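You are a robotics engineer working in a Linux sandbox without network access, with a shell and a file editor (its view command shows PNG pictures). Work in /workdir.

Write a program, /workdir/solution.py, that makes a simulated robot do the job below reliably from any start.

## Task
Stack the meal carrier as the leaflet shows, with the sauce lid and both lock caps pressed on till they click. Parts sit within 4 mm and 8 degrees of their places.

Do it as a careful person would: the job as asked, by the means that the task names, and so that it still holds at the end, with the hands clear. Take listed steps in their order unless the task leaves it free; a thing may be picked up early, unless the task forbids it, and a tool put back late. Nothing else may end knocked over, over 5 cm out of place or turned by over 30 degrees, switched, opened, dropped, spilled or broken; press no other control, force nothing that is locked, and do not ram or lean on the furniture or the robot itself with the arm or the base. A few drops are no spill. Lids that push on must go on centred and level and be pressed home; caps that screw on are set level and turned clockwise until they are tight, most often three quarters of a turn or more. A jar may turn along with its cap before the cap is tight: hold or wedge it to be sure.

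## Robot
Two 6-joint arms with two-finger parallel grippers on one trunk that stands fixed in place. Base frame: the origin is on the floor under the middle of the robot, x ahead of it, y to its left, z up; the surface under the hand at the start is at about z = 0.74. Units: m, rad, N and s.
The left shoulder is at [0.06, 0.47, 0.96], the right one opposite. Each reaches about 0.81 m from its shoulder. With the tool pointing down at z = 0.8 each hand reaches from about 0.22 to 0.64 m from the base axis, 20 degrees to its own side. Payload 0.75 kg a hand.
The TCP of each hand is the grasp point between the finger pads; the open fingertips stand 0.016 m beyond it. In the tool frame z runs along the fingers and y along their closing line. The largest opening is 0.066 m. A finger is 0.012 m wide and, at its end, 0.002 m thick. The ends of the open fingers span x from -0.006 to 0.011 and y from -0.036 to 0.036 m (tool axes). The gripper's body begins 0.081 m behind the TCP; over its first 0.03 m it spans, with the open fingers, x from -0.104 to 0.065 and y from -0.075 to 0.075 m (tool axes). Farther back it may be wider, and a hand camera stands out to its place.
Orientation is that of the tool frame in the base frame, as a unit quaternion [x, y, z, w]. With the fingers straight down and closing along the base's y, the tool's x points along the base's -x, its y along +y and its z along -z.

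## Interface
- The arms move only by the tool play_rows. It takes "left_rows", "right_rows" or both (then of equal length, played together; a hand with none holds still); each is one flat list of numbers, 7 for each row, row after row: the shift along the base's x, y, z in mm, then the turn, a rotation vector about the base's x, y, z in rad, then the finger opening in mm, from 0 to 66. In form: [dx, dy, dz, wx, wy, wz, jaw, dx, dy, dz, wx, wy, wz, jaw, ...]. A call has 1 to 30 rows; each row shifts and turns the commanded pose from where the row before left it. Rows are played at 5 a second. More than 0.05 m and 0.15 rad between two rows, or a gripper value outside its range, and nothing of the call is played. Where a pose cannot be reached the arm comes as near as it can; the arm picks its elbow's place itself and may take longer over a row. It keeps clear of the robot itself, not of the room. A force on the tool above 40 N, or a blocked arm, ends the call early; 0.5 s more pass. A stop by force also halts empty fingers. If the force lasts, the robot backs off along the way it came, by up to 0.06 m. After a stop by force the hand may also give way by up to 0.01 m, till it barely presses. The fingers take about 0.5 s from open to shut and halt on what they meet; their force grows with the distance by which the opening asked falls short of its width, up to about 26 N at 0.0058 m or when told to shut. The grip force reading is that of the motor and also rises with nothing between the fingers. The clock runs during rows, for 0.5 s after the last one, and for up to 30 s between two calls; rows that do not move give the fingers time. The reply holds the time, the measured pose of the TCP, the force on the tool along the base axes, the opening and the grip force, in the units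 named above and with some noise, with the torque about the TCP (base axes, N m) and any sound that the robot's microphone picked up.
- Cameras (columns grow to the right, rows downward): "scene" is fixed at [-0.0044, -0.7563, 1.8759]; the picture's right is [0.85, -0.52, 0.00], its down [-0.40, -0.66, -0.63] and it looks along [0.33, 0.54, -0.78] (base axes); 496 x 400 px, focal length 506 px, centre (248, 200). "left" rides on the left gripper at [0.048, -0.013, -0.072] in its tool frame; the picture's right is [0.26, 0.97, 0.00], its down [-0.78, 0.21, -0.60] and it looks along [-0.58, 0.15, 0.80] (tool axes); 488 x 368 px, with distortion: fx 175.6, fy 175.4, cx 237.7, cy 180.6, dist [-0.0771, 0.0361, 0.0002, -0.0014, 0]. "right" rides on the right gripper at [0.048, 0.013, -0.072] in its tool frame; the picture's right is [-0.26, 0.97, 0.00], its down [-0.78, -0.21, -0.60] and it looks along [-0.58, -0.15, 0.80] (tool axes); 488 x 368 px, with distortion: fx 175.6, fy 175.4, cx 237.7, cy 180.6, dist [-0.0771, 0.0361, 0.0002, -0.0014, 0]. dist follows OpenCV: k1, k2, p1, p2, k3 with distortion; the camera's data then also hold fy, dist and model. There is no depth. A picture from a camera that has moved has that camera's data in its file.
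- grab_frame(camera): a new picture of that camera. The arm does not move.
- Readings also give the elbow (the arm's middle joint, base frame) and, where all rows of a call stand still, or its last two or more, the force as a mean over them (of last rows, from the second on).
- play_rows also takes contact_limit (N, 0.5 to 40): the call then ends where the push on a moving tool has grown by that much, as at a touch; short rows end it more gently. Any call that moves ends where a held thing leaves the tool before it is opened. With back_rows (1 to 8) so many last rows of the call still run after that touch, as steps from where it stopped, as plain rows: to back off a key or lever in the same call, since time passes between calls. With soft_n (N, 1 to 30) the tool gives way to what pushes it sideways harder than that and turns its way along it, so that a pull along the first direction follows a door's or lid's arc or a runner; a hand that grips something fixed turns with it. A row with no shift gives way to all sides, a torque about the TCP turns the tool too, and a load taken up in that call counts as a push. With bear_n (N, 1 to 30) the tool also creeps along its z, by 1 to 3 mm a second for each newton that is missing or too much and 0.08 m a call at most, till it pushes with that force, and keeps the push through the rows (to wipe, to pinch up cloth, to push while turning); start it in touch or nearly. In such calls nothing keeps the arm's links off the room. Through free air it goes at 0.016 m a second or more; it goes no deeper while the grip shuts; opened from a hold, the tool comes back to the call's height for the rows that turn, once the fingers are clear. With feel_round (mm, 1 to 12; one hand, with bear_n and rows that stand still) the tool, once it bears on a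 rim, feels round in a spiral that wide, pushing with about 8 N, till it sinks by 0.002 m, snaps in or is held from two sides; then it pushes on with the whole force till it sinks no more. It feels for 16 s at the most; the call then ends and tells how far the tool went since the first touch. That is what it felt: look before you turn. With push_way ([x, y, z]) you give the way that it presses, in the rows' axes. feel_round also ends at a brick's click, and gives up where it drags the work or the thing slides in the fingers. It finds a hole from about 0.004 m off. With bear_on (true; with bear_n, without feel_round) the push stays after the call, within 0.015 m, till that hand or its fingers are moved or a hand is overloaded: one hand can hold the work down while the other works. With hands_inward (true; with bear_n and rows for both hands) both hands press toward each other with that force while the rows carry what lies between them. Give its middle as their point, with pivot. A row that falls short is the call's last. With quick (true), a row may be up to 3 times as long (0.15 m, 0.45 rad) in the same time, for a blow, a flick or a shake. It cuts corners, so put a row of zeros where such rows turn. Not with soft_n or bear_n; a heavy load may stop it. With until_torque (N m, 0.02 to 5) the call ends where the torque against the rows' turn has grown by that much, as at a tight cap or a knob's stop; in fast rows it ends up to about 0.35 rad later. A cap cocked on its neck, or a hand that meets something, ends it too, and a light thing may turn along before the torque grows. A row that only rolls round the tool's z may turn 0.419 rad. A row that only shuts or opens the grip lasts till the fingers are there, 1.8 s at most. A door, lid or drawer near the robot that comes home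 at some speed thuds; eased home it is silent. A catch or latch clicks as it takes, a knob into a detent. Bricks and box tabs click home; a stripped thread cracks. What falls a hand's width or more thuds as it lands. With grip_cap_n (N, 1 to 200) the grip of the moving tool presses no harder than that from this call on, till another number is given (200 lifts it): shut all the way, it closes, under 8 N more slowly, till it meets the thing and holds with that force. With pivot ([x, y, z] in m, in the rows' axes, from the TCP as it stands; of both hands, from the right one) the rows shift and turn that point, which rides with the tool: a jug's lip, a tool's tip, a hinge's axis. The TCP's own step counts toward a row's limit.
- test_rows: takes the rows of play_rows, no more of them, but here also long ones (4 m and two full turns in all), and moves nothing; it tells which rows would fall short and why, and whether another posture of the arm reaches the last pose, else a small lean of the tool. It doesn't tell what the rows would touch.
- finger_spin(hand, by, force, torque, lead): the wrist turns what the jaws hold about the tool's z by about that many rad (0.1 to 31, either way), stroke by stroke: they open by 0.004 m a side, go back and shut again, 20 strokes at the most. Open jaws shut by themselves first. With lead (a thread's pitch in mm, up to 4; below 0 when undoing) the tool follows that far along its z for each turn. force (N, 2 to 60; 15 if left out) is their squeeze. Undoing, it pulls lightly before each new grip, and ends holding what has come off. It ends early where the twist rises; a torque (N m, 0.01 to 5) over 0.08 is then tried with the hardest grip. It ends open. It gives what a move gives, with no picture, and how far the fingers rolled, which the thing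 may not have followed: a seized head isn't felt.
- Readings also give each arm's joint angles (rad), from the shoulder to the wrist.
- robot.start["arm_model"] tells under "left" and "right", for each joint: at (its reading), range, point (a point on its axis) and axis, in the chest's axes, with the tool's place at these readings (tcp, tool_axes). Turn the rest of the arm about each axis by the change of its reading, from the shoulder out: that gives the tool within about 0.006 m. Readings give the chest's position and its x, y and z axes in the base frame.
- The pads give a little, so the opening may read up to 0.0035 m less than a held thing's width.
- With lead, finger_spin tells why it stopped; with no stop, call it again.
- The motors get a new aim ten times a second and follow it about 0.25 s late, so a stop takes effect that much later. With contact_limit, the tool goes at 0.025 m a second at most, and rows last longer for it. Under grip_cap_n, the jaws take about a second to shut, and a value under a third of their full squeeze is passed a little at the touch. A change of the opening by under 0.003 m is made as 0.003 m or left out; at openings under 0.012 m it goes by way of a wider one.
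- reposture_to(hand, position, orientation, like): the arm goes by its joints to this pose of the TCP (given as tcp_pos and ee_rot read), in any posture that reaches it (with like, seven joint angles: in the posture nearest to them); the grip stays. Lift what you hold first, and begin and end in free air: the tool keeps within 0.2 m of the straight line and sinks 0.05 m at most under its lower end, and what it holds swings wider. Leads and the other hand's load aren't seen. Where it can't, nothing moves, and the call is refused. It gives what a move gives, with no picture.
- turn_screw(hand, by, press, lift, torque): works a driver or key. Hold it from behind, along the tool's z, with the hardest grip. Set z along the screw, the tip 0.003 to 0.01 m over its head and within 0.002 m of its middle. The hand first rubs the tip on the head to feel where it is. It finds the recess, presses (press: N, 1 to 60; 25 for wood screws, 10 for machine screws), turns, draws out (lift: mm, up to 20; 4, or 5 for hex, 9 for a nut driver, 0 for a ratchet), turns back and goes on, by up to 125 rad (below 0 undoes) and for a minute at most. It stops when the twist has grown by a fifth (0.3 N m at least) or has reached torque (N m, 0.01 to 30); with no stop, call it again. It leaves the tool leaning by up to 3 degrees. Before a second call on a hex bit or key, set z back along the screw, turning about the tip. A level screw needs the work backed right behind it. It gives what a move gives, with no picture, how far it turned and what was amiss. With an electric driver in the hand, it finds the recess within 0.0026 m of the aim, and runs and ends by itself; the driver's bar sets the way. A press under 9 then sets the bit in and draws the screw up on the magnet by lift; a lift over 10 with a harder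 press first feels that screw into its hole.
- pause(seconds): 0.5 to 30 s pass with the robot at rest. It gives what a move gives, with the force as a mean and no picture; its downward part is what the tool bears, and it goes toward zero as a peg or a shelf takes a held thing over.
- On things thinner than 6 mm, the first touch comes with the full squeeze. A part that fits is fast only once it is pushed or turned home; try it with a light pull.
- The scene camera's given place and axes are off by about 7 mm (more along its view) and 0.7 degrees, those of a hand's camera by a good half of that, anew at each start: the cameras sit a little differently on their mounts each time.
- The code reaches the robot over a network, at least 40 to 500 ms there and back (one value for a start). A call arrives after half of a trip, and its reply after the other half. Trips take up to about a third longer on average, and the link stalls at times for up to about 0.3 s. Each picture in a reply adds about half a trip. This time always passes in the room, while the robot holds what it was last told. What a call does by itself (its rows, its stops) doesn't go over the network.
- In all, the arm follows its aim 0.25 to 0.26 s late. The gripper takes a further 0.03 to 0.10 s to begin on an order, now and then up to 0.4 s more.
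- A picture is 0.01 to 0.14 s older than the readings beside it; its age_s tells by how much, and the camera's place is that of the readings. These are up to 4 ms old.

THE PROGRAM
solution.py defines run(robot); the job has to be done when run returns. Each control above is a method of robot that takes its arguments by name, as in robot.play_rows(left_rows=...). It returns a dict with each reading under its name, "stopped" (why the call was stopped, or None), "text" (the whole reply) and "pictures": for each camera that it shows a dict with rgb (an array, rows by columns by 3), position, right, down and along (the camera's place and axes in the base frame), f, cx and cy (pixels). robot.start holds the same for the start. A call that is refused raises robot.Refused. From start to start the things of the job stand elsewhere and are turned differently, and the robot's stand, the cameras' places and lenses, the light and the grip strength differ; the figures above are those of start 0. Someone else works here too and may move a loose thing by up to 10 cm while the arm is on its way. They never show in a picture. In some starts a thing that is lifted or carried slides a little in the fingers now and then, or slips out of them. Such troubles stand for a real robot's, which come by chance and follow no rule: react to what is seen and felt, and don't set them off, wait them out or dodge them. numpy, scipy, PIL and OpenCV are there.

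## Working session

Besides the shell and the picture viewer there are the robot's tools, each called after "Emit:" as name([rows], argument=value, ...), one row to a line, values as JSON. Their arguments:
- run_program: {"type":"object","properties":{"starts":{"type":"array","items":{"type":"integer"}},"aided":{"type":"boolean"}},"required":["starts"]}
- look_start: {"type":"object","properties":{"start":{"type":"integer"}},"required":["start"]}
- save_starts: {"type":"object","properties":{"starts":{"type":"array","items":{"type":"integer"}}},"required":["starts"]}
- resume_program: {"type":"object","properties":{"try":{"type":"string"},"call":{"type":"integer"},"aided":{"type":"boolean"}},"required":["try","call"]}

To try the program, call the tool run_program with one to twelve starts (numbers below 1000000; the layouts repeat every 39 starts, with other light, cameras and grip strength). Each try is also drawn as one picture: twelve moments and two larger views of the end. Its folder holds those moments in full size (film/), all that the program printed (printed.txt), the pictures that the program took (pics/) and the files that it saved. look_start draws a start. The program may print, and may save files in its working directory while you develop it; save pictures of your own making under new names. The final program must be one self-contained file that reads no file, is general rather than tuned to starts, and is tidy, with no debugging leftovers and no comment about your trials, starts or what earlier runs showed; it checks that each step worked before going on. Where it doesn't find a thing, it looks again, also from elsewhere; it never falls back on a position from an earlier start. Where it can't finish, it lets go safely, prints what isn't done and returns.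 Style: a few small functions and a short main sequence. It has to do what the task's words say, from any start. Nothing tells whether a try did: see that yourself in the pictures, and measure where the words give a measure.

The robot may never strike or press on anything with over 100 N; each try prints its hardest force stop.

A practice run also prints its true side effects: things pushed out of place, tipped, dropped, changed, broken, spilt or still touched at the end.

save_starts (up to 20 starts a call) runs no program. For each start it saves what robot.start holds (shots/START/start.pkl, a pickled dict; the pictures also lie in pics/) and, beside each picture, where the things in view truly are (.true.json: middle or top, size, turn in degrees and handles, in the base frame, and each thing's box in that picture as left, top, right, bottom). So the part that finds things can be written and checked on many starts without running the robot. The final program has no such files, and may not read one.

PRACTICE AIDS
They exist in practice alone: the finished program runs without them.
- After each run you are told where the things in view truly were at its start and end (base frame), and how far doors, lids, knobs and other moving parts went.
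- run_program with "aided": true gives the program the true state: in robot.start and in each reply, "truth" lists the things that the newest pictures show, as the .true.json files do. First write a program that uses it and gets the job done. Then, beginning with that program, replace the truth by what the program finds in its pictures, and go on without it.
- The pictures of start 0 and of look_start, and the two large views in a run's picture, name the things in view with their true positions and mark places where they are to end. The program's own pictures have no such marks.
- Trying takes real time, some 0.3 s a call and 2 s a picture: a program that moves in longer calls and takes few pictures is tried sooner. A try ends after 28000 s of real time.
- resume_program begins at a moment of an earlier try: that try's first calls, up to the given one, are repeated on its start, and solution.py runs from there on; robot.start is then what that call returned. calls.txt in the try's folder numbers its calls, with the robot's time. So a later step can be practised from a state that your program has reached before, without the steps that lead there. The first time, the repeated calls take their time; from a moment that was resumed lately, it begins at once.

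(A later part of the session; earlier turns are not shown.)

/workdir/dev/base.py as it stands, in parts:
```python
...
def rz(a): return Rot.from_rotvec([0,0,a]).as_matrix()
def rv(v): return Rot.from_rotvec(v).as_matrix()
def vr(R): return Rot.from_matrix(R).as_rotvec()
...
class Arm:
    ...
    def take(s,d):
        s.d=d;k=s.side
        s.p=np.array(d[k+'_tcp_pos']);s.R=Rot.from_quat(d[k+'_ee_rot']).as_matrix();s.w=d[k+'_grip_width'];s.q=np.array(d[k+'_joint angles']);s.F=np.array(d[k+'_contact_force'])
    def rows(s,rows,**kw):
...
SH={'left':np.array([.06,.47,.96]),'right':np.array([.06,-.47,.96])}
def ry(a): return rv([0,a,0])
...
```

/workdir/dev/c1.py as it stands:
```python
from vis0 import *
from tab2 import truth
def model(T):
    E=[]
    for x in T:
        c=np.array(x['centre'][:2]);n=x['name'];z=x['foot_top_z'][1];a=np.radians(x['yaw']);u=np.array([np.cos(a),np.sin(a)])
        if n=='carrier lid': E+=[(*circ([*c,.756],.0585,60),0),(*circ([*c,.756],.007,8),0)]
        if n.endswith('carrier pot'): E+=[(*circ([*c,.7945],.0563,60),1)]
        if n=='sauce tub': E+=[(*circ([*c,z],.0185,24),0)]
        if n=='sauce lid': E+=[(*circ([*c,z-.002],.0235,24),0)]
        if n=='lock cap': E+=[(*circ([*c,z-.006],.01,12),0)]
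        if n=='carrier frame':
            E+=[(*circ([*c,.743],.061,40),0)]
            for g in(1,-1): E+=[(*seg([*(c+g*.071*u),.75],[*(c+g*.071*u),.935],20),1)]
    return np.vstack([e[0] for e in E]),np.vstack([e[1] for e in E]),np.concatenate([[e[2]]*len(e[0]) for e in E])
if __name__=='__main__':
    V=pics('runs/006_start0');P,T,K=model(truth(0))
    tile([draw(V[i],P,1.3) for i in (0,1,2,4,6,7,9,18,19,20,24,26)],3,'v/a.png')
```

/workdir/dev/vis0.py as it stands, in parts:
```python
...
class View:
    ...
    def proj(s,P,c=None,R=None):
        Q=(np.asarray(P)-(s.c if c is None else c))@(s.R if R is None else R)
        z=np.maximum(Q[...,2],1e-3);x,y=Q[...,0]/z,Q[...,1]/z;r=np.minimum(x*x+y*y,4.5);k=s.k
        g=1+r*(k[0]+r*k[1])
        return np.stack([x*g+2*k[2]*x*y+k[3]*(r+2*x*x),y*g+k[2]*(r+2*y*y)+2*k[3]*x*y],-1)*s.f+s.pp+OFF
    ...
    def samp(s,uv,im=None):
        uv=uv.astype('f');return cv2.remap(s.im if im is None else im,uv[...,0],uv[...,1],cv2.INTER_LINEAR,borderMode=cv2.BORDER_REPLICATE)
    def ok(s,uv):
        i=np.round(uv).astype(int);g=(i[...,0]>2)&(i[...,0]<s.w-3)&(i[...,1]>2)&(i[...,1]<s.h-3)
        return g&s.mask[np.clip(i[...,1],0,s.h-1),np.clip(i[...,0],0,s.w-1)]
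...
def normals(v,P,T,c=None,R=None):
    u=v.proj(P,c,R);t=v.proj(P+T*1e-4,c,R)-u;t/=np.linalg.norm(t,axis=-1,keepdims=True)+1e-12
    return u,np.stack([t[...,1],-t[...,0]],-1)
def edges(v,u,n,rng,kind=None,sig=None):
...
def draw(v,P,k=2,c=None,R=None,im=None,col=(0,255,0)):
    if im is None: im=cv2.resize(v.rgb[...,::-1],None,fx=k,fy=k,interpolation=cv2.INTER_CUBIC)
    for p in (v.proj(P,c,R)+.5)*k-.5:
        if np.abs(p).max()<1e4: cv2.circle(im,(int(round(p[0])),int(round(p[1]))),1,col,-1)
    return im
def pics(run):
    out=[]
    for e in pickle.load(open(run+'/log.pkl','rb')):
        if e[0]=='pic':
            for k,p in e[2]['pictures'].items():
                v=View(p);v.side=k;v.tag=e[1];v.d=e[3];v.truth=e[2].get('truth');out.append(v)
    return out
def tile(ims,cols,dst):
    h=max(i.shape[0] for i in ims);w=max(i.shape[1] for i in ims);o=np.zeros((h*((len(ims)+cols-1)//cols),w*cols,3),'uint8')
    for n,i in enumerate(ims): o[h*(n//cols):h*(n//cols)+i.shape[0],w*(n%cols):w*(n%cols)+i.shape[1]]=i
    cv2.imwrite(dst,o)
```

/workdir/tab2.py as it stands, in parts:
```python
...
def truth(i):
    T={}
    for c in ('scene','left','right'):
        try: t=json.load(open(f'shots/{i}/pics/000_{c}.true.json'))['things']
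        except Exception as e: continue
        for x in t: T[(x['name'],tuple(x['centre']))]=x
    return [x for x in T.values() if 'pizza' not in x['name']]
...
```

View /workdir/v/a.png

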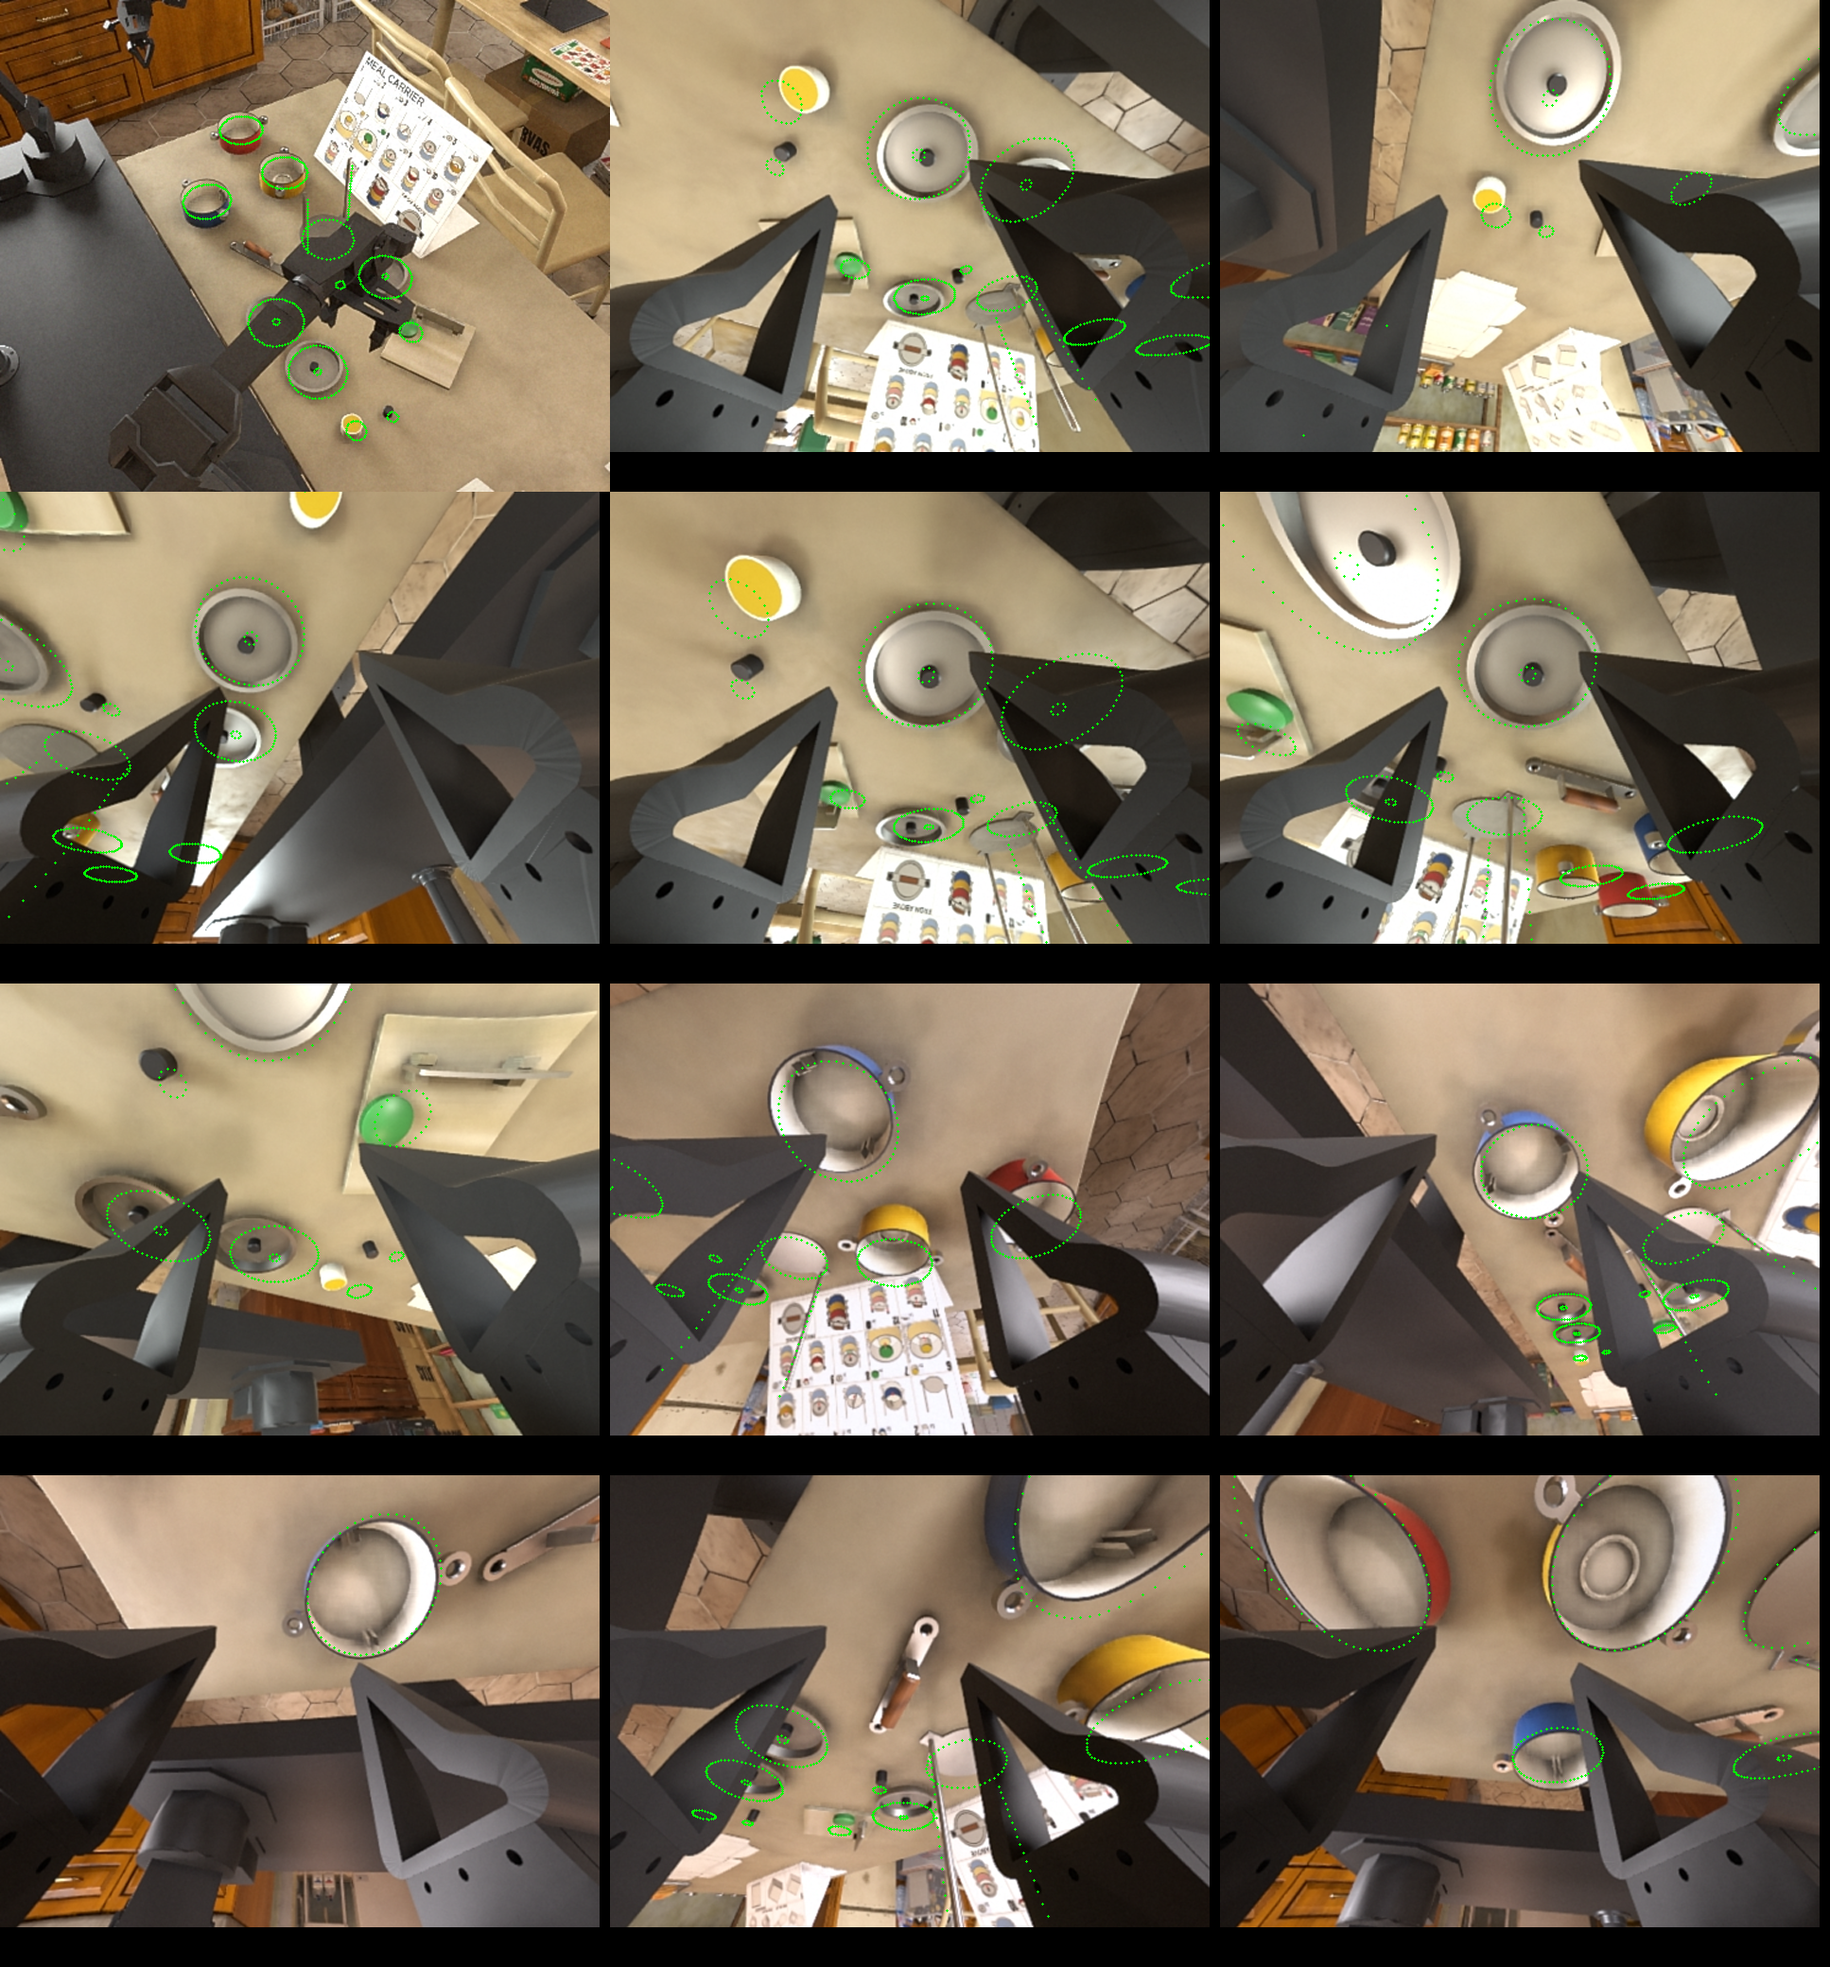

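```bash
cd /workdir; cat > dev/c2.py <<'E'
from c1 import *
def score(v,P,T,c,R,G):
    u,n=normals(v,P,T,c,R);ok=v.ok(u)&(((P-c)@R[:,2])>.03)
    j=v.samp(u[None],G)[0];e=j[:,0]*n[:,0]**2+2*j[:,1]*n[:,0]*n[:,1]+j[:,2]*n[:,1]**2
    return ((e-.5*(j[:,0]+j[:,2]))*ok).sum()
def tensor(v,s):
    im=cv2.GaussianBlur(v.im,(0,0),.8);gx=cv2.Sobel(im,-1,1,0)/8;gy=cv2.Sobel(im,-1,0,1)/8
    J=np.stack([(gx*gx).sum(2),(gx*gy).sum(2),(gy*gy).sum(2)],-1);J/=(J[...,:1]+J[...,2:]+6);J*=v.mask[...,None]
    return cv2.GaussianBlur(J,(0,0),s)
def pose(v,x,p): R=rv(x[:3]);return p+R@(v.c0-p)+x[3:],R@v.R0
def refine(v,P,T,K,x,p,rngs=(6,4,3,2,2),prior=np.array([.06]*3+[.008]*3)):
    for rng in rngs:
        c,R=pose(v,x,p);u,n=normals(v,P,T,c,R);ok=v.ok(u)&(((P-c)@R[:,2])>.03)&(np.linalg.norm(P-c,axis=1)<.6)
        Pk,u,n=P[ok],u[ok],n[ok]
        if len(u)<10: return x,0,np.eye(6),0
        o,m=edges(v,u,n,rng,K[ok]);J=np.stack([((v.proj(Pk,*pose(v,x+d*1e-5,p))-u)*n).sum(1)/1e-5 for d in np.eye(6)],1)
        dx=np.zeros(6)
        for it in range(4):
            r=o-J@dx;w=np.minimum(m/4,1)/(1+(r/(rng*.25))**2)**2
            H=J.T@(J*w[:,None])/.7+np.diag(prior**-2.);dx=np.linalg.solve(H,J.T@(w*o)/.7-x/prior**2)
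        x=x+dx
    return x,w.sum(),np.linalg.inv(H),len(w)
def masks(V):
    for s in('left','right'):
        A=np.array([v.rgb.max(2) for v in V if v.side==s and v.d[s+'_grip_width']>.06]);m=np.percentile(A,65,axis=0)<110
        m=cv2.morphologyEx(m.astype('uint8'),cv2.MORPH_OPEN,np.ones((3,3)));m=cv2.dilate(m,np.ones((9,9)))==0
        for v in V:
            if v.side==s: v.mask=m
if __name__=='__main__':
    run=sys.argv[1];V=pics(run);P,T,K=model(truth(0));masks(V);rng=np.random.default_rng(0);res=[];ims=[]
    for i,v in enumerate(V[:-8]):
        if v.side=='scene': continue
        v.c0,v.R0=v.c,v.R;p=np.array(v.d[v.side+'_tcp_pos']);G=tensor(v,2.5)
        X=rng.normal(size=(3000,6))*([.04]*3+[.005]*3);S=np.array([score(v,P,T,*pose(v,x,p),G) for x in X])
        best=max((refine(v,P,T,K,X[j],p) for j in np.argsort(-S)[:25]),key=lambda b:b[1])
        x=best[0];c,R=pose(v,x,p);q=np.array(v.d[v.side+'_joint angles'])
        print(i,v.side,np.round(q[[0,1,3,4,5,6]],2),np.round(np.degrees(x[:3]),2),np.round(x[3:]*1000,1),'n %d/%d'%(best[1],best[3]),np.round(np.sqrt(np.diag(best[2]))*([57]*3+[1000]*3),1),flush=True)
        res.append((i,v.side,q,p,v.c0,v.R0,c,R,best));ims.append(draw(v,P,.8,c,R))
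    pickle.dump(res,open(run+'/fit.pkl','wb'));tile(ims[::2],5,'v/a.png')
E
export OMP_NUM_THREADS=1; (python3 dev/c2.py runs/006_start39 > v/o39.txt &  python3 dev/c2.py runs/006_start0; wait); cat v/o39.txt
```

```text
1 right [ 0.61 -0.11  2.16  0.02  1.08 -0.01] [-2.82 -0.32  6.29] [ 1.6 -5.6  1.3] n 146/286 [0.2 0.1 0.1 0.4 0.6 0.6]
2 right [ 0.62 -0.1   2.17 -0.    1.08  1.57] [-2.68  2.33  5.42] [ 9.4 -6.8  4. ] n 69/115 [0.4 0.3 0.2 1.  1.5 0.5]
3 right [ 0.63 -0.1   2.16 -0.02  1.1   2.98] [-2.47 -0.82  5.91] [-0.2 -8.5  2.6] n 51/89 [0.5 0.9 0.1 2.7 1.8 0.8]
4 right [ 0.61 -0.09  2.16  0.01  1.11 -1.57] [-3.77  0.51  6.23] [ 3.1 -3.5  5.9] n 103/160 [0.2 0.2 0.1 0.6 0.6 0.7]
5 right [ 0.62 -0.09  2.15 -0.02  1.11 -2.95] [-2.16  0.95  5.23] [ 4.3 -8.7  3.4] n 55/129 [0.3 0.8 0.1 2.5 1.1 0.6]
6 right [ 0.6   0.04  2.27  0.02  0.83 -0.03] [-2.16  0.74  6.7 ] [ 2.3 -2.9  4. ] n 91/270 [0.2 0.2 0.1 0.3 0.6 0.7]
7 right [ 0.92  0.32  1.87  0.02  0.96 -0.02] [-2.84 -0.65  6.6 ] [ 3.3 -3.5  2.3] n 145/288 [0.  0.1 0.  0.2 0.2 0.4]
8 right [ 0.84  0.42  1.7  -0.02  1.04  2.99] [-3.36  0.78  6.07] [ 6.6 -3.4  2.4] n 94/151 [0.1 0.1 0.1 0.3 0.3 0.3]
9 right [ 0.55  0.65  1.23 -0.02  1.28  2.98] [-3.44  0.63  5.17] [ 3.1 -4.8  4.3] n 81/173 [0.1 0.2 0.1 0.4 0.5 0.6]
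10 right [ 0.56  0.44  1.7  -0.04  0.61  3.  ] [-3.55 -0.05  6.49] [ 0.5 -2.1  1.4] n 79/192 [0.1 0.2 0.1 0.4 0.3 0.5]
11 right [ 0.61  0.5   1.49 -0.01  1.15  1.58] [-3.51  0.52  6.18] [ 3.6 -2.3  2.1] n 96/159 [0.2 0.1 0.  0.4 0.4 0.1]
12 right [ 0.6   0.51  1.48  0.02  1.16 -0.01] [-2.16 -1.87  5.64] [-2.3 -4.2  0.5] n 68/168 [0.2 0.2 0.1 0.6 0.6 0.4]
13 right [ 0.6   0.69  1.19  0.02  1.53 -0.01] [-2.21  0.33  5.63] [ 2.2 -3.2  3.5] n 106/187 [0.2 0.1 0.1 0.4 0.5 0.4]
14 right [ 0.51  0.47  1.58  0.01  1.14 -1.57] [-2.39  0.63  6.27] [ 1.5 -4.3  1.8] n 121/225 [0.1 0.1 0.1 0.4 0.2 0.3]
15 right [ 0.88  0.21  1.53  0.02  1.44 -0.01] [-3.25 -0.8   5.43] [ 5.2 -3.8  3.4] n 197/322 [0.1 0.2 0.1 0.7 0.4 0.5]
16 right [ 0.89  0.21  1.5  -0.02  1.46 -2.96] [-2.83  0.14  5.08] [ 8.2 -7.1  4.7] n 103/146 [0.4 0.6 0.1 2.7 1.7 0.8]
17 right [ 0.27 -0.2   2.35  0.02  1.   -0.03] [-1.29  1.91  6.39] [ 1.9 -6.9  3.3] n 59/145 [0.3 0.1 0.1 0.6 0.9 1.1]
18 left [ 0.55 -0.03  2.07  0.02  1.09 -0.01] [ 1.04 -2.39 -0.98] [5.1 1.2 4. ] n 112/186 [0.1 0.2 0.1 0.5 0.5 0.5]
19 left [ 0.55 -0.01  2.06  0.02  1.13 -1.58] [ 1.1  -3.09 -0.93] [ 1.7 -4.3  2.3] n 102/205 [0.1 0.1 0.1 0.5 0.3 0.6]
20 left [ 0.57 -0.01  2.06 -0.01  1.13 -2.94] [-0.01 -1.82 -0.19] [-0.9 -1.5  0.2] n 43/59 [0.9 1.  3.1 4.  2.2 1.5]
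21 left [ 0.57 -0.02  2.08 -0.01  1.09  1.58] [ 0.88 -3.14 -1.04] [-1.6  2.3  2.6] n 62/94 [0.2 0.2 0.1 0.5 0.5 0.9]
22 left [ 0.57 -0.02  2.06 -0.02  1.12  2.98] [ 1.25 -2.28 -0.85] [-1.9 -3.5  2.4] n 57/71 [0.6 0.7 0.1 1.8 1.6 0.7]
23 left [ 0.75  0.04  2.22  0.02  0.87 -0.02] [ 0.29 -2.86 -1.35] [ 2.5 -1.8  3.7] n 109/251 [0.1 0.1 0.1 0.3 0.3 0.5]
24 left [ 0.99  0.4   1.66  0.02  1.08 -0.01] [-0.09 -3.27 -1.04] [ 2.  -5.2  1.5] n 103/250 [0.1 0.1 0.1 0.3 0.3 0.5]
25 left [ 0.84  0.41  1.65 -0.01  1.12 -2.96] [-0.85 -3.97 -0.07] [-3.3 -5.1  6.6] n 26/41 [0.3 1.2 0.3 1.7 1.1 1.4]
26 left [ 0.37  0.5   1.44 -0.01  1.24 -2.96] [ 1.97 -3.11 -0.91] [-3.9 -4.9  2.8] n 80/144 [0.1 0.1 0.1 0.3 0.3 0.1]
27 left [ 0.37  0.29  1.85 -0.02  0.62 -2.94] [ 0.84 -2.92 -1.17] [-6.8 -5.9  5.4] n 90/192 [0.1 0.1 0.1 0.3 0.3 0.2]
28 left [ 0.4   0.35  1.67  0.01  1.16 -1.58] [ 1.31 -3.4  -0.58] [-0.1 -4.   2.3] n 89/218 [0.1 0.2 0.1 0.5 0.3 0.4]
29 left [ 0.4   0.35  1.68  0.02  1.12 -0.01] [ 1.44 -2.74 -0.79] [3.5 1.4 2.9] n 78/110 [0.1 0.2 0.1 0.5 0.4 0.3]
30 left [ 0.4   0.5   1.45  0.02  1.46 -0.  ] [ 1.73 -2.85 -0.65] [4.2 2.1 0.4] n 72/99 [0.1 0.2 0.1 0.5 0.5 0.3]
31 left [ 0.42  0.35  1.69 -0.02  1.11  1.58] [ 1.35 -2.54 -0.78] [-1.2  1.8  3.4] n 72/116 [0.1 0.3 0.1 0.7 0.3 0.3]
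32 left [ 0.88  0.21  1.53  0.02  1.43 -0.01] [ 0.49 -3.06 -0.19] [ 4.7 -4.6  2.9] n 149/283 [0.1 0.2 0.1 0.7 0.5 0.8]
33 left [ 0.9   0.21  1.5  -0.02  1.47  2.97] [ 0.54 -3.2  -0.05] [-3.5 -5.8  0.7] n 77/107 [0.3 0.3 0.1 1.3 1.2 1.1]
34 left [ 0.28 -0.19  2.34  0.02  1.   -0.01] [ 1.7  -2.88 -1.09] [5.  4.7 1. ] n 79/143 [0.1 0.2 0.1 0.9 0.8 0.8]
1 right [ 0.61 -0.11  2.17  0.01  1.08 -0.01] [-3.21 -0.41  6.43] [ 1.8 -5.6 -2.6] n 140/307 [0.1 0.1 0.1 0.4 0.4 0.6]
2 right [ 0.62 -0.11  2.17 -0.01  1.07  1.58] [-2.38  2.31  6.03] [ 9.  -8.3 -0.9] n 69/114 [0.5 0.3 0.1 0.9 1.5 0.5]
3 right [ 0.63 -0.09  2.16 -0.02  1.1   2.98] [-4.34 -0.53  6.64] [-0.2 -2.  -0.4] n 59/92 [0.5 0.9 0.1 2.7 1.8 0.6]
4 right [ 0.61 -0.09  2.16  0.01  1.1  -1.58] [-3.81  0.7   6.88] [ 4.6 -2.5 -0.4] n 101/159 [0.2 0.1 0.1 0.5 0.5 0.5]
5 right [ 0.62 -0.09  2.15 -0.01  1.11 -2.95] [-3.05  0.77  4.08] [ 2.1 -4.2 -1.2] n 53/129 [0.3 0.9 0.1 2.8 1.1 0.7]
6 right [ 0.61  0.04  2.27  0.02  0.83 -0.03] [-2.81  1.37  6.34] [3.1 1.3 0.3] n 95/278 [0.1 0.2 0.1 0.4 0.5 0.6]
7 right [ 0.92  0.32  1.88  0.02  0.95 -0.01] [-3.41 -0.53  6.79] [ 4.3 -3.4 -0.8] n 134/290 [0.1 0.1 0.  0.3 0.2 0.6]
8 right [ 0.84  0.42  1.7  -0.02  1.04  2.97] [-2.84  0.    6.54] [ 3.7 -3.9 -2.8] n 96/153 [0.1 0.1 0.1 0.3 0.3 0.3]
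9 right [ 0.56  0.66  1.22 -0.02  1.29  2.98] [-2.46  0.67  6.25] [ 1.1 -4.5 -2.5] n 89/172 [0.1 0.2 0.1 0.3 0.4 0.5]
10 right [ 0.56  0.45  1.69 -0.03  0.62  3.  ] [-3.7  -0.06  6.46] [ 1.6  0.1 -5.8] n 72/188 [0.1 0.1 0.1 0.4 0.3 0.3]
11 right [ 0.61  0.51  1.49 -0.01  1.15  1.58] [-4.09  1.32  6.99] [ 2.2 -3.9  4. ] n 52/163 [0.3 0.2 0.1 0.6 0.6 0.2]
12 right [ 0.6   0.51  1.49  0.01  1.15 -0.01] [-1.91 -2.6   6.29] [  1.   -6.3 -10.7] n 59/160 [0.2 0.2 0.1 0.6 0.7 0.5]
13 right [ 0.6   0.69  1.2   0.01  1.52 -0.01] [-1.84  0.82  5.9 ] [ 3.7 -5.7 -2.4] n 106/186 [0.2 0.1 0.1 0.4 0.5 0.4]
14 right [ 0.51  0.47  1.59  0.01  1.13 -1.58] [-2.92  0.79  6.59] [ 2.7 -2.4 -3.4] n 121/223 [0.1 0.1 0.1 0.4 0.2 0.3]
15 right [ 0.88  0.21  1.53  0.02  1.42 -0.01] [-3.16 -0.06  5.79] [ 8.3 -4.8 -1.9] n 207/316 [0.1 0.2 0.1 0.6 0.4 0.5]
16 right [ 0.89  0.21  1.5  -0.01  1.46 -2.96] [-4.33 -1.18  5.5 ] [ 2.5 -0.  -0.2] n 73/149 [0.6 0.6 0.1 2.7 2.8 0.9]
17 right [ 0.28 -0.2   2.35  0.02  1.   -0.02] [-2.26  1.27  6.82] [ 1.5 -5.7 -4.7] n 96/165 [0.2 0.1 0.1 0.4 0.6 0.7]
18 left [ 0.55 -0.04  2.08  0.02  1.1  -0.02] [ 1.31 -2.44 -1.01] [ 2.3 -0.7  8.1] n 104/173 [0.1 0.2 0.1 0.6 0.5 0.6]
19 left [ 0.56 -0.02  2.07  0.01  1.12 -1.57] [ 1.35 -3.19 -0.87] [ 2.2 -1.4  7. ] n 112/214 [0.1 0.1 0.1 0.5 0.3 0.5]
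20 left [ 0.57 -0.01  2.06 -0.02  1.12 -2.96] [-0.11 -2.16  0.65] [ 2.9 -0.3  4.1] n 50/60 [0.9 0.9 3.1 4.1 2.1 1.5]
21 left [ 0.56 -0.02  2.08 -0.01  1.09  1.58] [ 0.87 -3.12 -1.1 ] [ 0.6 -2.4  6.4] n 66/99 [0.2 0.2 0.1 0.5 0.5 0.8]
22 left [ 0.57 -0.02  2.07 -0.02  1.12  2.98] [ 0.93 -3.26 -1.  ] [ 1.5 -3.4  6.3] n 62/77 [0.6 0.8 0.1 1.9 1.7 0.7]
23 left [ 0.75  0.04  2.22  0.02  0.88 -0.01] [ 0.39 -2.83 -1.4 ] [ 0.  -2.2  7.5] n 117/238 [0.  0.1 0.1 0.3 0.3 0.6]
24 left [ 0.99  0.4   1.66  0.02  1.09 -0.01] [ 0.02 -3.35 -1.12] [-0.5 -4.1  4.8] n 112/244 [0.1 0.1 0.1 0.3 0.3 0.5]
25 left [ 0.84  0.41  1.66 -0.02  1.11 -2.95] [-0.43 -3.33  0.59] [ 3.8 -4.6  7.8] n 29/43 [0.3 1.3 0.3 1.6 1.1 1.7]
26 left [ 0.38  0.48  1.45 -0.02  1.24 -2.95] [ 1.93 -2.92 -0.99] [ 1.9 -3.4  7.3] n 80/164 [0.1 0.1 0.1 0.3 0.4 0.2]
27 left [ 0.38  0.28  1.87 -0.04  0.6  -2.93] [ 1.43 -2.77 -1.47] [-3.2 -5.4 10. ] n 100/200 [0.1 0.1 0.  0.3 0.3 0.2]
28 left [ 0.4   0.34  1.68  0.    1.15 -1.58] [ 1.68 -2.83 -1.03] [ 1.8 -1.1  6.8] n 90/216 [0.1 0.2 0.1 0.5 0.3 0.5]
29 left [ 0.4   0.34  1.69  0.02  1.12 -0.02] [ 1.6  -2.58 -0.91] [ 1.2 -0.4  7.1] n 71/101 [0.2 0.2 0.1 0.5 0.5 0.4]
30 left [ 0.4   0.5   1.45  0.01  1.46 -0.01] [ 1.75 -2.66 -0.81] [ 3.1 -0.2  5.7] n 73/104 [0.1 0.2 0.1 0.4 0.5 0.3]
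31 left [ 0.41  0.35  1.7  -0.01  1.11  1.58] [ 1.18 -3.28 -1.11] [-0.7 -1.7  6.7] n 75/118 [0.1 0.2 0.1 0.5 0.3 0.3]
32 left [ 0.88  0.21  1.53  0.02  1.44 -0.01] [ 0.62 -3.12 -0.22] [ 1.9 -4.9  6.8] n 157/295 [0.1 0.2 0.1 0.7 0.5 0.7]
33 left [ 0.9   0.2   1.52 -0.02  1.45  2.98] [ 0.54 -3.7  -0.17] [ 0.4 -7.1  3. ] n 82/109 [0.3 0.3 0.1 1.2 1.1 1. ]
34 left [ 0.27 -0.21  2.35  0.01  1.01 -0.02] [ 1.88 -2.79 -1.12] [2.8 1.9 5.1] n 72/122 [0.2 0.3 0.2 1.  1.3 1.1]
```

```bash
cd /workdir; cat > dev/c3.py <<'E'
from c2 import *
V=[]
for i in range(40):
    d=pickle.load(open(f'shots/{i}/start.pkl','rb'))
    for s in('left','right'):
        v=View(d['pictures'][s]);v.side=s;v.d=d;v.i=i;V.append(v)
masks(V);rng=np.random.default_rng(0)
for v in V:
    if v.side!=sys.argv[1] or v.i>13: continue
    P,T,K=model(truth(v.i))
    v.c0,v.R0=v.c,v.R;p=np.array(v.d[v.side+'_tcp_pos']);G=tensor(v,2.5)
    X=rng.normal(size=(3000,6))*([.05]*3+[.005]*3);S=np.array([score(v,P,T,*pose(v,x,p),G) for x in X])
    best=max((refine(v,P,T,K,X[j],p) for j in np.argsort(-S)[:25]),key=lambda b:b[1])
    x=best[0];q=np.array(v.d[v.side+'_joint angles']);Rt=Rot.from_quat(v.d[v.side+'_ee_rot']).as_matrix()
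    print(v.i,v.side,np.round(q[[0,1,3,4,5,6]],2),np.round(np.degrees(x[:3]),2),np.round(x[3:]*1000,1),'n %d/%d'%(best[1],best[3]),Rt.T@(v.c-p),v.f,v.pp,v.k[:2],flush=True)
E
export OMP_NUM_THREADS=1; (python3 dev/c3.py left > v/o39.txt &  python3 dev/c3.py right; wait); cat v/o39.txt
```

```text
0 right [1.05 0.2  1.26 0.   1.7  1.04] [-3.77 -1.23  4.39] [ 7.2 -1.   3.4] n 221/346 [ 0.0481  0.0128 -0.072 ] [175.6 175.4] [237.7 180.6] [-0.0771  0.0361]
1 right [-0.78  0.04  1.46 -0.    1.67 -0.78] [-0.55  0.49  0.3 ] [-0.8 -2.4  2.1] n 40/68 [ 0.0487  0.013  -0.0717] [175.6 175.4] [237.7 180.6] [-0.0771  0.0361]
2 right [0.44 0.08 1.58 0.   1.49 0.44] [1.76 1.61 2.4 ] [ 5.3 -2.1 -0.4] n 144/262 [ 0.0487  0.0129 -0.0719] [175.6 175.4] [237.7 180.6] [-0.0771  0.0361]
3 right [1.08 0.44 0.98 0.   1.73 1.08] [3.28 0.65 2.05] [-0.5  5.8 -1.1] n 210/300 [ 0.0483  0.0129 -0.0721] [175.6 175.4] [237.7 180.6] [-0.0771  0.0361]
4 right [ 0.15  0.05  1.54 -0.    1.57  0.15] [ 0.43  0.77 -1.79] [-3.   2.   4.8] n 96/239 [ 0.0481  0.0132 -0.0722] [175.6 175.4] [237.7 180.6] [-0.0771  0.0361]
5 right [0.56 0.05 1.73 0.   1.38 0.56] [-1.32  2.34  3.25] [ 1.5 -1.4 -1.1] n 128/246 [ 0.0485  0.0128 -0.072 ] [175.6 175.4] [237.7 180.6] [-0.0771  0.0361]
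6 right [0.72 0.16 1.6  0.   1.4  0.71] [-0.03  1.54 -7.04] [-3.5  4.7  6. ] n 113/203 [ 0.0483  0.0131 -0.0724] [175.6 175.4] [237.7 180.6] [-0.0771  0.0361]
7 right [ 0.56 -0.03  1.78 -0.    1.41  0.55] [ 4.7   2.58 -1.69] [-1.8 -0.6  4.3] n 183/264 [ 0.0485  0.0128 -0.072 ] [175.6 175.4] [237.7 180.6] [-0.0771  0.0361]
8 right [0.51 0.02 1.65 0.   1.49 0.51] [ 0.07 -0.19 -0.4 ] [ 0.4 -0.2 -5.6] n 157/296 [ 0.0481  0.0128 -0.072 ] [175.6 175.4] [237.7 180.6] [-0.0771  0.0361]
9 right [0.9  0.26 1.27 0.   1.62 0.9 ] [ 0.31 -2.52 -0.99] [0.  4.7 3.8] n 205/330 [ 0.0481  0.0132 -0.0721] [175.6 175.4] [237.7 180.6] [-0.0771  0.0361]
10 right [ 0.79  0.43  1.28 -0.    1.44  0.78] [1.43 3.39 1.11] [-1.5 -2.5  9.5] n 136/247 [ 0.048   0.0131 -0.0719] [175.6 175.4] [237.7 180.6] [-0.0771  0.0361]
11 right [1.06 0.35 1.08 0.   1.74 1.06] [ 1.14  2.73 -2.12] [ 2.  -0.4  5. ] n 138/249 [ 0.0483  0.0128 -0.0719] [175.6 175.4] [237.7 180.6] [-0.0771  0.0361]
12 right [0.92 0.35 1.21 0.   1.59 0.92] [-0.39 -0.26 -2.28] [-4.4 -2.6  6.7] n 199/323 [ 0.0482  0.0129 -0.0719] [175.6 175.4] [237.7 180.6] [-0.0771  0.0361]
13 right [0.54 0.16 1.48 0.   1.51 0.54] [0.04 1.64 0.67] [ 3.8 -1.4  1.4] n 165/250 [ 0.0485  0.0128 -0.0719] [175.6 175.4] [237.7 180.6] [-0.0771  0.0361]
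0 left [0.76 0.35 1.4  0.   1.4  0.76] [ 0.75 -2.92 -0.29] [ 3.7 -1.1  1.9] n 89/187 [ 0.0471 -0.0136 -0.0724] [175.6 175.4] [237.7 180.6] [-0.0771  0.0361]
1 left [0.9  0.23 1.35 0.   1.58 0.89] [-0.51  1.33  0.07] [0.9 0.8 0.4] n 145/232 [ 0.0483 -0.012  -0.0726] [175.6 175.4] [237.7 180.6] [-0.0771  0.0361]
2 left [0.98 0.65 0.79 0.   1.73 0.98] [-1.01  0.5   2.76] [ 5.7  4.3 -8.8] n 175/275 [ 0.0492 -0.0121 -0.0725] [175.6 175.4] [237.7 180.6] [-0.0771  0.0361]
3 left [0.88 0.15 1.36 0.   1.65 0.88] [ 2.34 -2.71  0.38] [14.1  3.3 -3.2] n 198/348 [ 0.0481 -0.0138 -0.0723] [175.6 175.4] [237.7 180.6] [-0.0771  0.0361]
4 left [1.02 0.86 0.54 0.   1.76 1.01] [-0.86 -2.07  1.14] [-4.  -9.8  0.3] n 147/287 [ 0.0475 -0.0118 -0.0728] [175.6 175.4] [237.7 180.6] [-0.0771  0.0361]
5 left [1.   0.72 0.8  0.   1.65 0.99] [ 1.78  0.4  -1.43] [ 6.3  5.7 -0.8] n 157/259 [ 0.0493 -0.0127 -0.0726] [175.6 175.4] [237.7 180.6] [-0.0771  0.0361]
6 left [0.96 0.56 1.01 0.   1.59 0.96] [ 3.24 -0.52 -1.08] [4.4 3.1 3.4] n 159/273 [ 0.0487 -0.0135 -0.0725] [175.6 175.4] [237.7 180.6] [-0.0771  0.0361]
7 left [0.94 0.46 1.14 0.   1.56 0.94] [ 3.84 -2.67 -1.41] [15.4  3.  -8.6] n 157/232 [ 0.0494 -0.0134 -0.0727] [175.6 175.4] [237.7 180.6] [-0.0771  0.0361]
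8 left [1.06 0.35 1.11 0.   1.7  1.06] [ 2.08 -0.65  0.32] [ 2.5 -1.5  3.9] n 119/219 [ 0.0493 -0.0129 -0.0725] [175.6 175.4] [237.7 180.6] [-0.0771  0.0361]
9 left [1.04 0.18 1.27 0.   1.71 1.04] [-0.36  3.46 -0.15] [0.9 5.6 2.7] n 159/287 [ 0.0479 -0.0117 -0.0722] [175.6 175.4] [237.7 180.6] [-0.0771  0.0361]
10 left [0.73 0.2  1.48 0.   1.48 0.72] [-1.66 -1.07  6.87] [-3.  -2.   0.9] n 118/227 [ 0.0484 -0.0118 -0.0726] [175.6 175.4] [237.7 180.6] [-0.0771  0.0361]
11 left [1.04 0.19 1.23 0.   1.74 1.04] [1.19 0.57 1.55] [6.3 9.9 2.8] n 155/269 [ 0.0493 -0.0126 -0.0726] [175.6 175.4] [237.7 180.6] [-0.0771  0.0361]
12 left [0.88 0.18 1.28 0.   1.7  0.88] [ 4.44 -1.03 -2.06] [0.5 5.8 2.9] n 128/257 [ 0.0475 -0.0136 -0.0729] [175.6 175.4] [237.7 180.6] [-0.0771  0.0361]
13 left [0.94 0.43 1.06 0.   1.67 0.93] [ 1.93  1.71 -0.73] [ 4.9 11.2 -1.2] n 147/227 [ 0.049  -0.0138 -0.0726] [175.6 175.4] [237.7 180.6] [-0.0771  0.0361]
```

```bash
cd /workdir; cat > dev/c4.py <<'E'
from c2 import *
def chain(side,q):
    g=-1 if side=='left' else 1
    A=rz(g*q[0]);p0=SH[side];ax=[np.array([0,0,g]),A[:,1]];pt=[p0,p0]
    A=A@ry(q[1]);p=p0+A@[.0595,0,.3];ax.append(A[:,1]);pt.append(p);A=A@ry(q[3]);p=p+A@[0,0,.3]
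    ax.append(g*A[:,2]);A=A@rz(g*q[4]);ax.append(A[:,1]);A=A@ry(q[5]);ax.append(g*A[:,2]);pt+=[p,p,p]
    return np.array(ax),np.array(pt),p+.2*A[:,2]
def grav(side,q):
    ax,pt,tcp=chain(side,q);M=[((pt[1]+pt[2])/2,.8,1),((pt[2]+pt[3])/2,.75,2),(pt[3]+(tcp-pt[3])*.45,.75,5)]
    return np.array([sum(np.cross(c-pt[j],[0,0,-9.8*m])@ax[j] for c,m,l in M if l>=j) for j in range(6)])
def corr(side,q,x,c,R,sg):
    ax,pt,_=chain(side,q);t=grav(side,q);d=x[:6]+x[12:18]*t+x[21:27]*sg
    c=c+R@x[9:12];R=R@rv(x[6:9])
    for j in range(5,-1,-1):
        Q=rv(ax[j]*d[j]);c=pt[j]+Q@(c-pt[j]);R=Q@R
    return c+x[18:21],R
if __name__=='__main__':
  from scipy.optimize import least_squares
  for run in sys.argv[1:]:
    res=pickle.load(open(run+'/fit.pkl','rb'))
    for side in('left','right'):
      D=[r for r in res if r[1]==side]
      for name,sig in (('off+cam',[.05]*6+[.006]*3+[.003]*3+[1e-7]*15),('+grav',[.05]*6+[.006]*3+[.003]*3+[.003]*6+[1e-7]*9),('+base',[.05]*6+[.006]*3+[.003]*3+[.003]*6+[.004]*3+[1e-7]*6),('+lash',[.05]*6+[.006]*3+[.003]*3+[.003]*6+[.004]*3+[.005]*6)):
        sig=np.array(sig)
        def f(y,raw=False):
            x=y*sig;o=[];pq=None
            for i,_,q,p,c0,R0,c,R,b in D:
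                sg=np.sign(q-pq)[[0,1,3,4,5,6]] if pq is not None else np.zeros(6);pq=q
                c1,R1=corr(side,q,x,c0,R0,sg);w=vr(R1@R0.T);e=np.r_[w,c1-p-rv(w)@(c0-p)]-b[0]
                C=b[2]*4+np.diag([.001]*3+[.0003]*3)**2
                o.append(e if raw else np.linalg.solve(np.linalg.cholesky(C),e))
            return np.array(o) if raw else np.r_[np.concatenate(o),y]
        s=least_squares(f,np.zeros(27),loss='soft_l1');x=s.x*sig;e=f(s.x,1)
        print(run,side,name,'cost %.1f'%s.cost,'off',np.degrees(x[:6]).round(2),'cam',np.degrees(x[6:9]).round(2),(x[9:12]*1e3).round(1),'g',(x[12:18]*1e3).round(1),'b',(x[18:21]*1e3).round(1),'l',np.degrees(x[21:]).round(2),'med',(np.median(abs(e),0)*([57]*3+[1e3]*3)).round(2))
E
python3 dev/c4.py runs/006_start0 runs/006_start39
```

```text
runs/006_start0 left off+cam cost 97.3 off [ 1.32 -0.81  1.5  -2.56 -2.63  1.51] cam [0.13 0.18 0.03] [ 1.8  5.3 -1.7] g [0. 0. 0. 0. 0. 0.] b [-0. -0.  0.] l [ 0.  0. -0. -0.  0.  0.] med [0.19 0.34 0.12 0.81 1.65 0.75]
runs/006_start0 left +grav cost 86.3 off [ 1.27 -1.74  1.36 -2.55 -2.38  1.45] cam [0.21 0.18 0.04] [1.8 4.3 0.4] g [-0.   1.9  1.   0.1 -0.9 -0. ] b [-0. -0.  0.] l [ 0.  0. -0. -0.  0.  0.] med [0.21 0.26 0.12 0.84 1.65 0.56]
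runs/006_start0 left +base cost 44.5 off [ 0.73  0.36 -0.06 -2.68 -2.41  1.07] cam [0.15 0.11 0.03] [ 2.2  4.4 -0.2] g [-0.  -0.6  1.5  0.1 -0.1 -0. ] b [-7.8 -0.4  2.3] l [ 0.  0. -0. -0.  0.  0.] med [0.18 0.2  0.11 0.71 0.55 0.44]
runs/006_start0 left +lash cost 40.9 off [ 0.69  0.37 -0.   -2.69 -2.43  1.03] cam [0.14 0.14 0.05] [ 2.3  5.1 -1.3] g [ 0.  -0.7  1.4 -0.1  0.6  0. ] b [-7.8 -0.7  1. ] l [ 0.03  0.02 -0.02  0.02  0.03  0.03] med [0.17 0.22 0.11 0.78 0.37 0.34]
runs/006_start0 right off+cam cost 112.3 off [ 0.64  0.7  -1.54 -2.82  2.69 -4.17] cam [-0.23 -0.1  -0.16] [ 1.3 -0.5 -0.4] g [ 0. -0. -0. -0.  0. -0.] b [ 0.  0. -0.] l [-0.  0.  0.  0. -0.  0.] med [0.36 0.36 0.14 1.73 1.11 0.83]
runs/006_start0 right +grav cost 82.3 off [ 0.56  2.33 -1.65 -2.82  2.29 -4.24] cam [-0.45 -0.13 -0.19] [ 1.5  1.5 -4.3] g [-0.  -2.8  0.1  0.  -1.  -0. ] b [0. 0. 0.] l [-0.  0.  0.  0.  0.  0.] med [0.61 0.32 0.16 1.13 1.03 0.8 ]
runs/006_start0 right +base cost 65.5 off [ 0.72  0.94 -0.42 -2.76  1.88 -4.1 ] cam [-0.42 -0.14 -0.2 ] [ 1.4 -0.2 -1.7] g [ 0.  -1.2  0.6  0.  -0.4  0. ] b [5.1 2.3 2.7] l [ 0.  0.  0. -0. -0.  0.] med [0.55 0.28 0.15 0.98 1.34 1.04]
runs/006_start0 right +lash cost 63.5 off [ 0.77  0.97 -0.45 -2.74  1.61 -4.07] cam [-0.4  -0.13 -0.19] [ 1.5 -0.5 -1.1] g [-0.  -1.3  2.2  0.1 -0.4  0. ] b [5.7 2.1 4.6] l [ 0.03  0.05  0.09 -0.01  0.1   0.04] med [0.58 0.25 0.12 0.94 1.49 0.75]
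runs/006_start39 left off+cam cost 82.7 off [ 1.35 -0.46  1.03 -2.73 -2.42  1.55] cam [0.18 0.11 0.03] [ 0.3  5.  -7.3] g [ 0.  0.  0. -0. -0.  0.] b [-0. -0.  0.] l [ 0.  0. -0. -0.  0.  0.] med [0.16 0.23 0.09 0.89 1.34 0.4 ]
runs/006_start39 left +grav cost 74.8 off [ 1.31 -1.21  0.75 -2.71 -2.1   1.49] cam [0.23 0.12 0.04] [ 0.2  3.8 -5.3] g [-0.   1.4  1.4  0.   0.2  0. ] b [-0. -0.  0.] l [ 0.  0. -0.  0. -0. -0.] med [0.21 0.14 0.1  0.61 1.3  0.48]
runs/006_start39 left +base cost 43.2 off [ 0.72  0.4  -0.26 -2.78 -2.22  1.03] cam [0.2  0.07 0.04] [ 0.4  4.  -5.8] g [ 0.  -0.4  1.8  0.   1.1  0. ] b [-6.3 -1.2  2.2] l [ 0.  0. -0. -0.  0. -0.] med [0.11 0.15 0.07 0.65 0.64 0.51]
runs/006_start39 left +lash cost 35.9 off [ 0.69  0.04  0.42 -2.79 -1.92  0.99] cam [0.18 0.08 0.04] [ 0.5  4.8 -7.1] g [ 0.   0.1 -2.6 -0.   1.3  0. ] b [-6.  -1.7 -1.1] l [ 0.01 -0.05 -0.16  0.02 -0.15 -0.03] med [0.12 0.15 0.06 0.5  0.66 0.81]
runs/006_start39 right off+cam cost 149.4 off [ 0.57  0.89 -1.57 -2.82  2.6  -4.7 ] cam [ 0.05  0.01 -0.05] [-0.9 -1.9  3.6] g [-0. -0. -0.  0.  0.  0.] b [ 0.  0. -0.] l [-0. -0.  0.  0. -0.  0.] med [0.5  0.46 0.14 1.11 1.06 0.78]
runs/006_start39 right +grav cost 125.4 off [ 0.48  2.25 -1.79 -2.79  2.13 -4.82] cam [-0.02  0.08  0.02] [-1.1  0.3  0.5] g [ 0.  -2.5  1.5 -0.  -1.2  0. ] b [0. 0. 0.] l [-0. -0.  0.  0.  0.  0.] med [0.53 0.46 0.16 1.3  1.07 0.88]
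runs/006_start39 right +base cost 111.8 off [ 0.69  0.78 -0.47 -2.77  1.83 -4.58] cam [-0.    0.04 -0.02] [-1.  -0.9  2.3] g [ 0.  -0.9  1.3 -0.1 -1.3  0. ] b [5.  2.5 1. ] l [-0. -0.  0.  0.  0.  0.] med [0.49 0.3  0.15 0.97 0.7  1.9 ]
runs/006_start39 right +lash cost 107.8 off [ 0.63  1.18 -0.86 -2.74  1.67 -4.66] cam [-0.02 -0.02 -0.06] [-0.8 -0.6  1.5] g [-0.  -1.2  2.7 -0.1 -0.7 -0. ] b [4.1 2.  1.5] l [-0.04  0.02  0.11  0.04  0.16  0.02] med [0.47 0.33 0.16 1.09 0.72 1.46]
```

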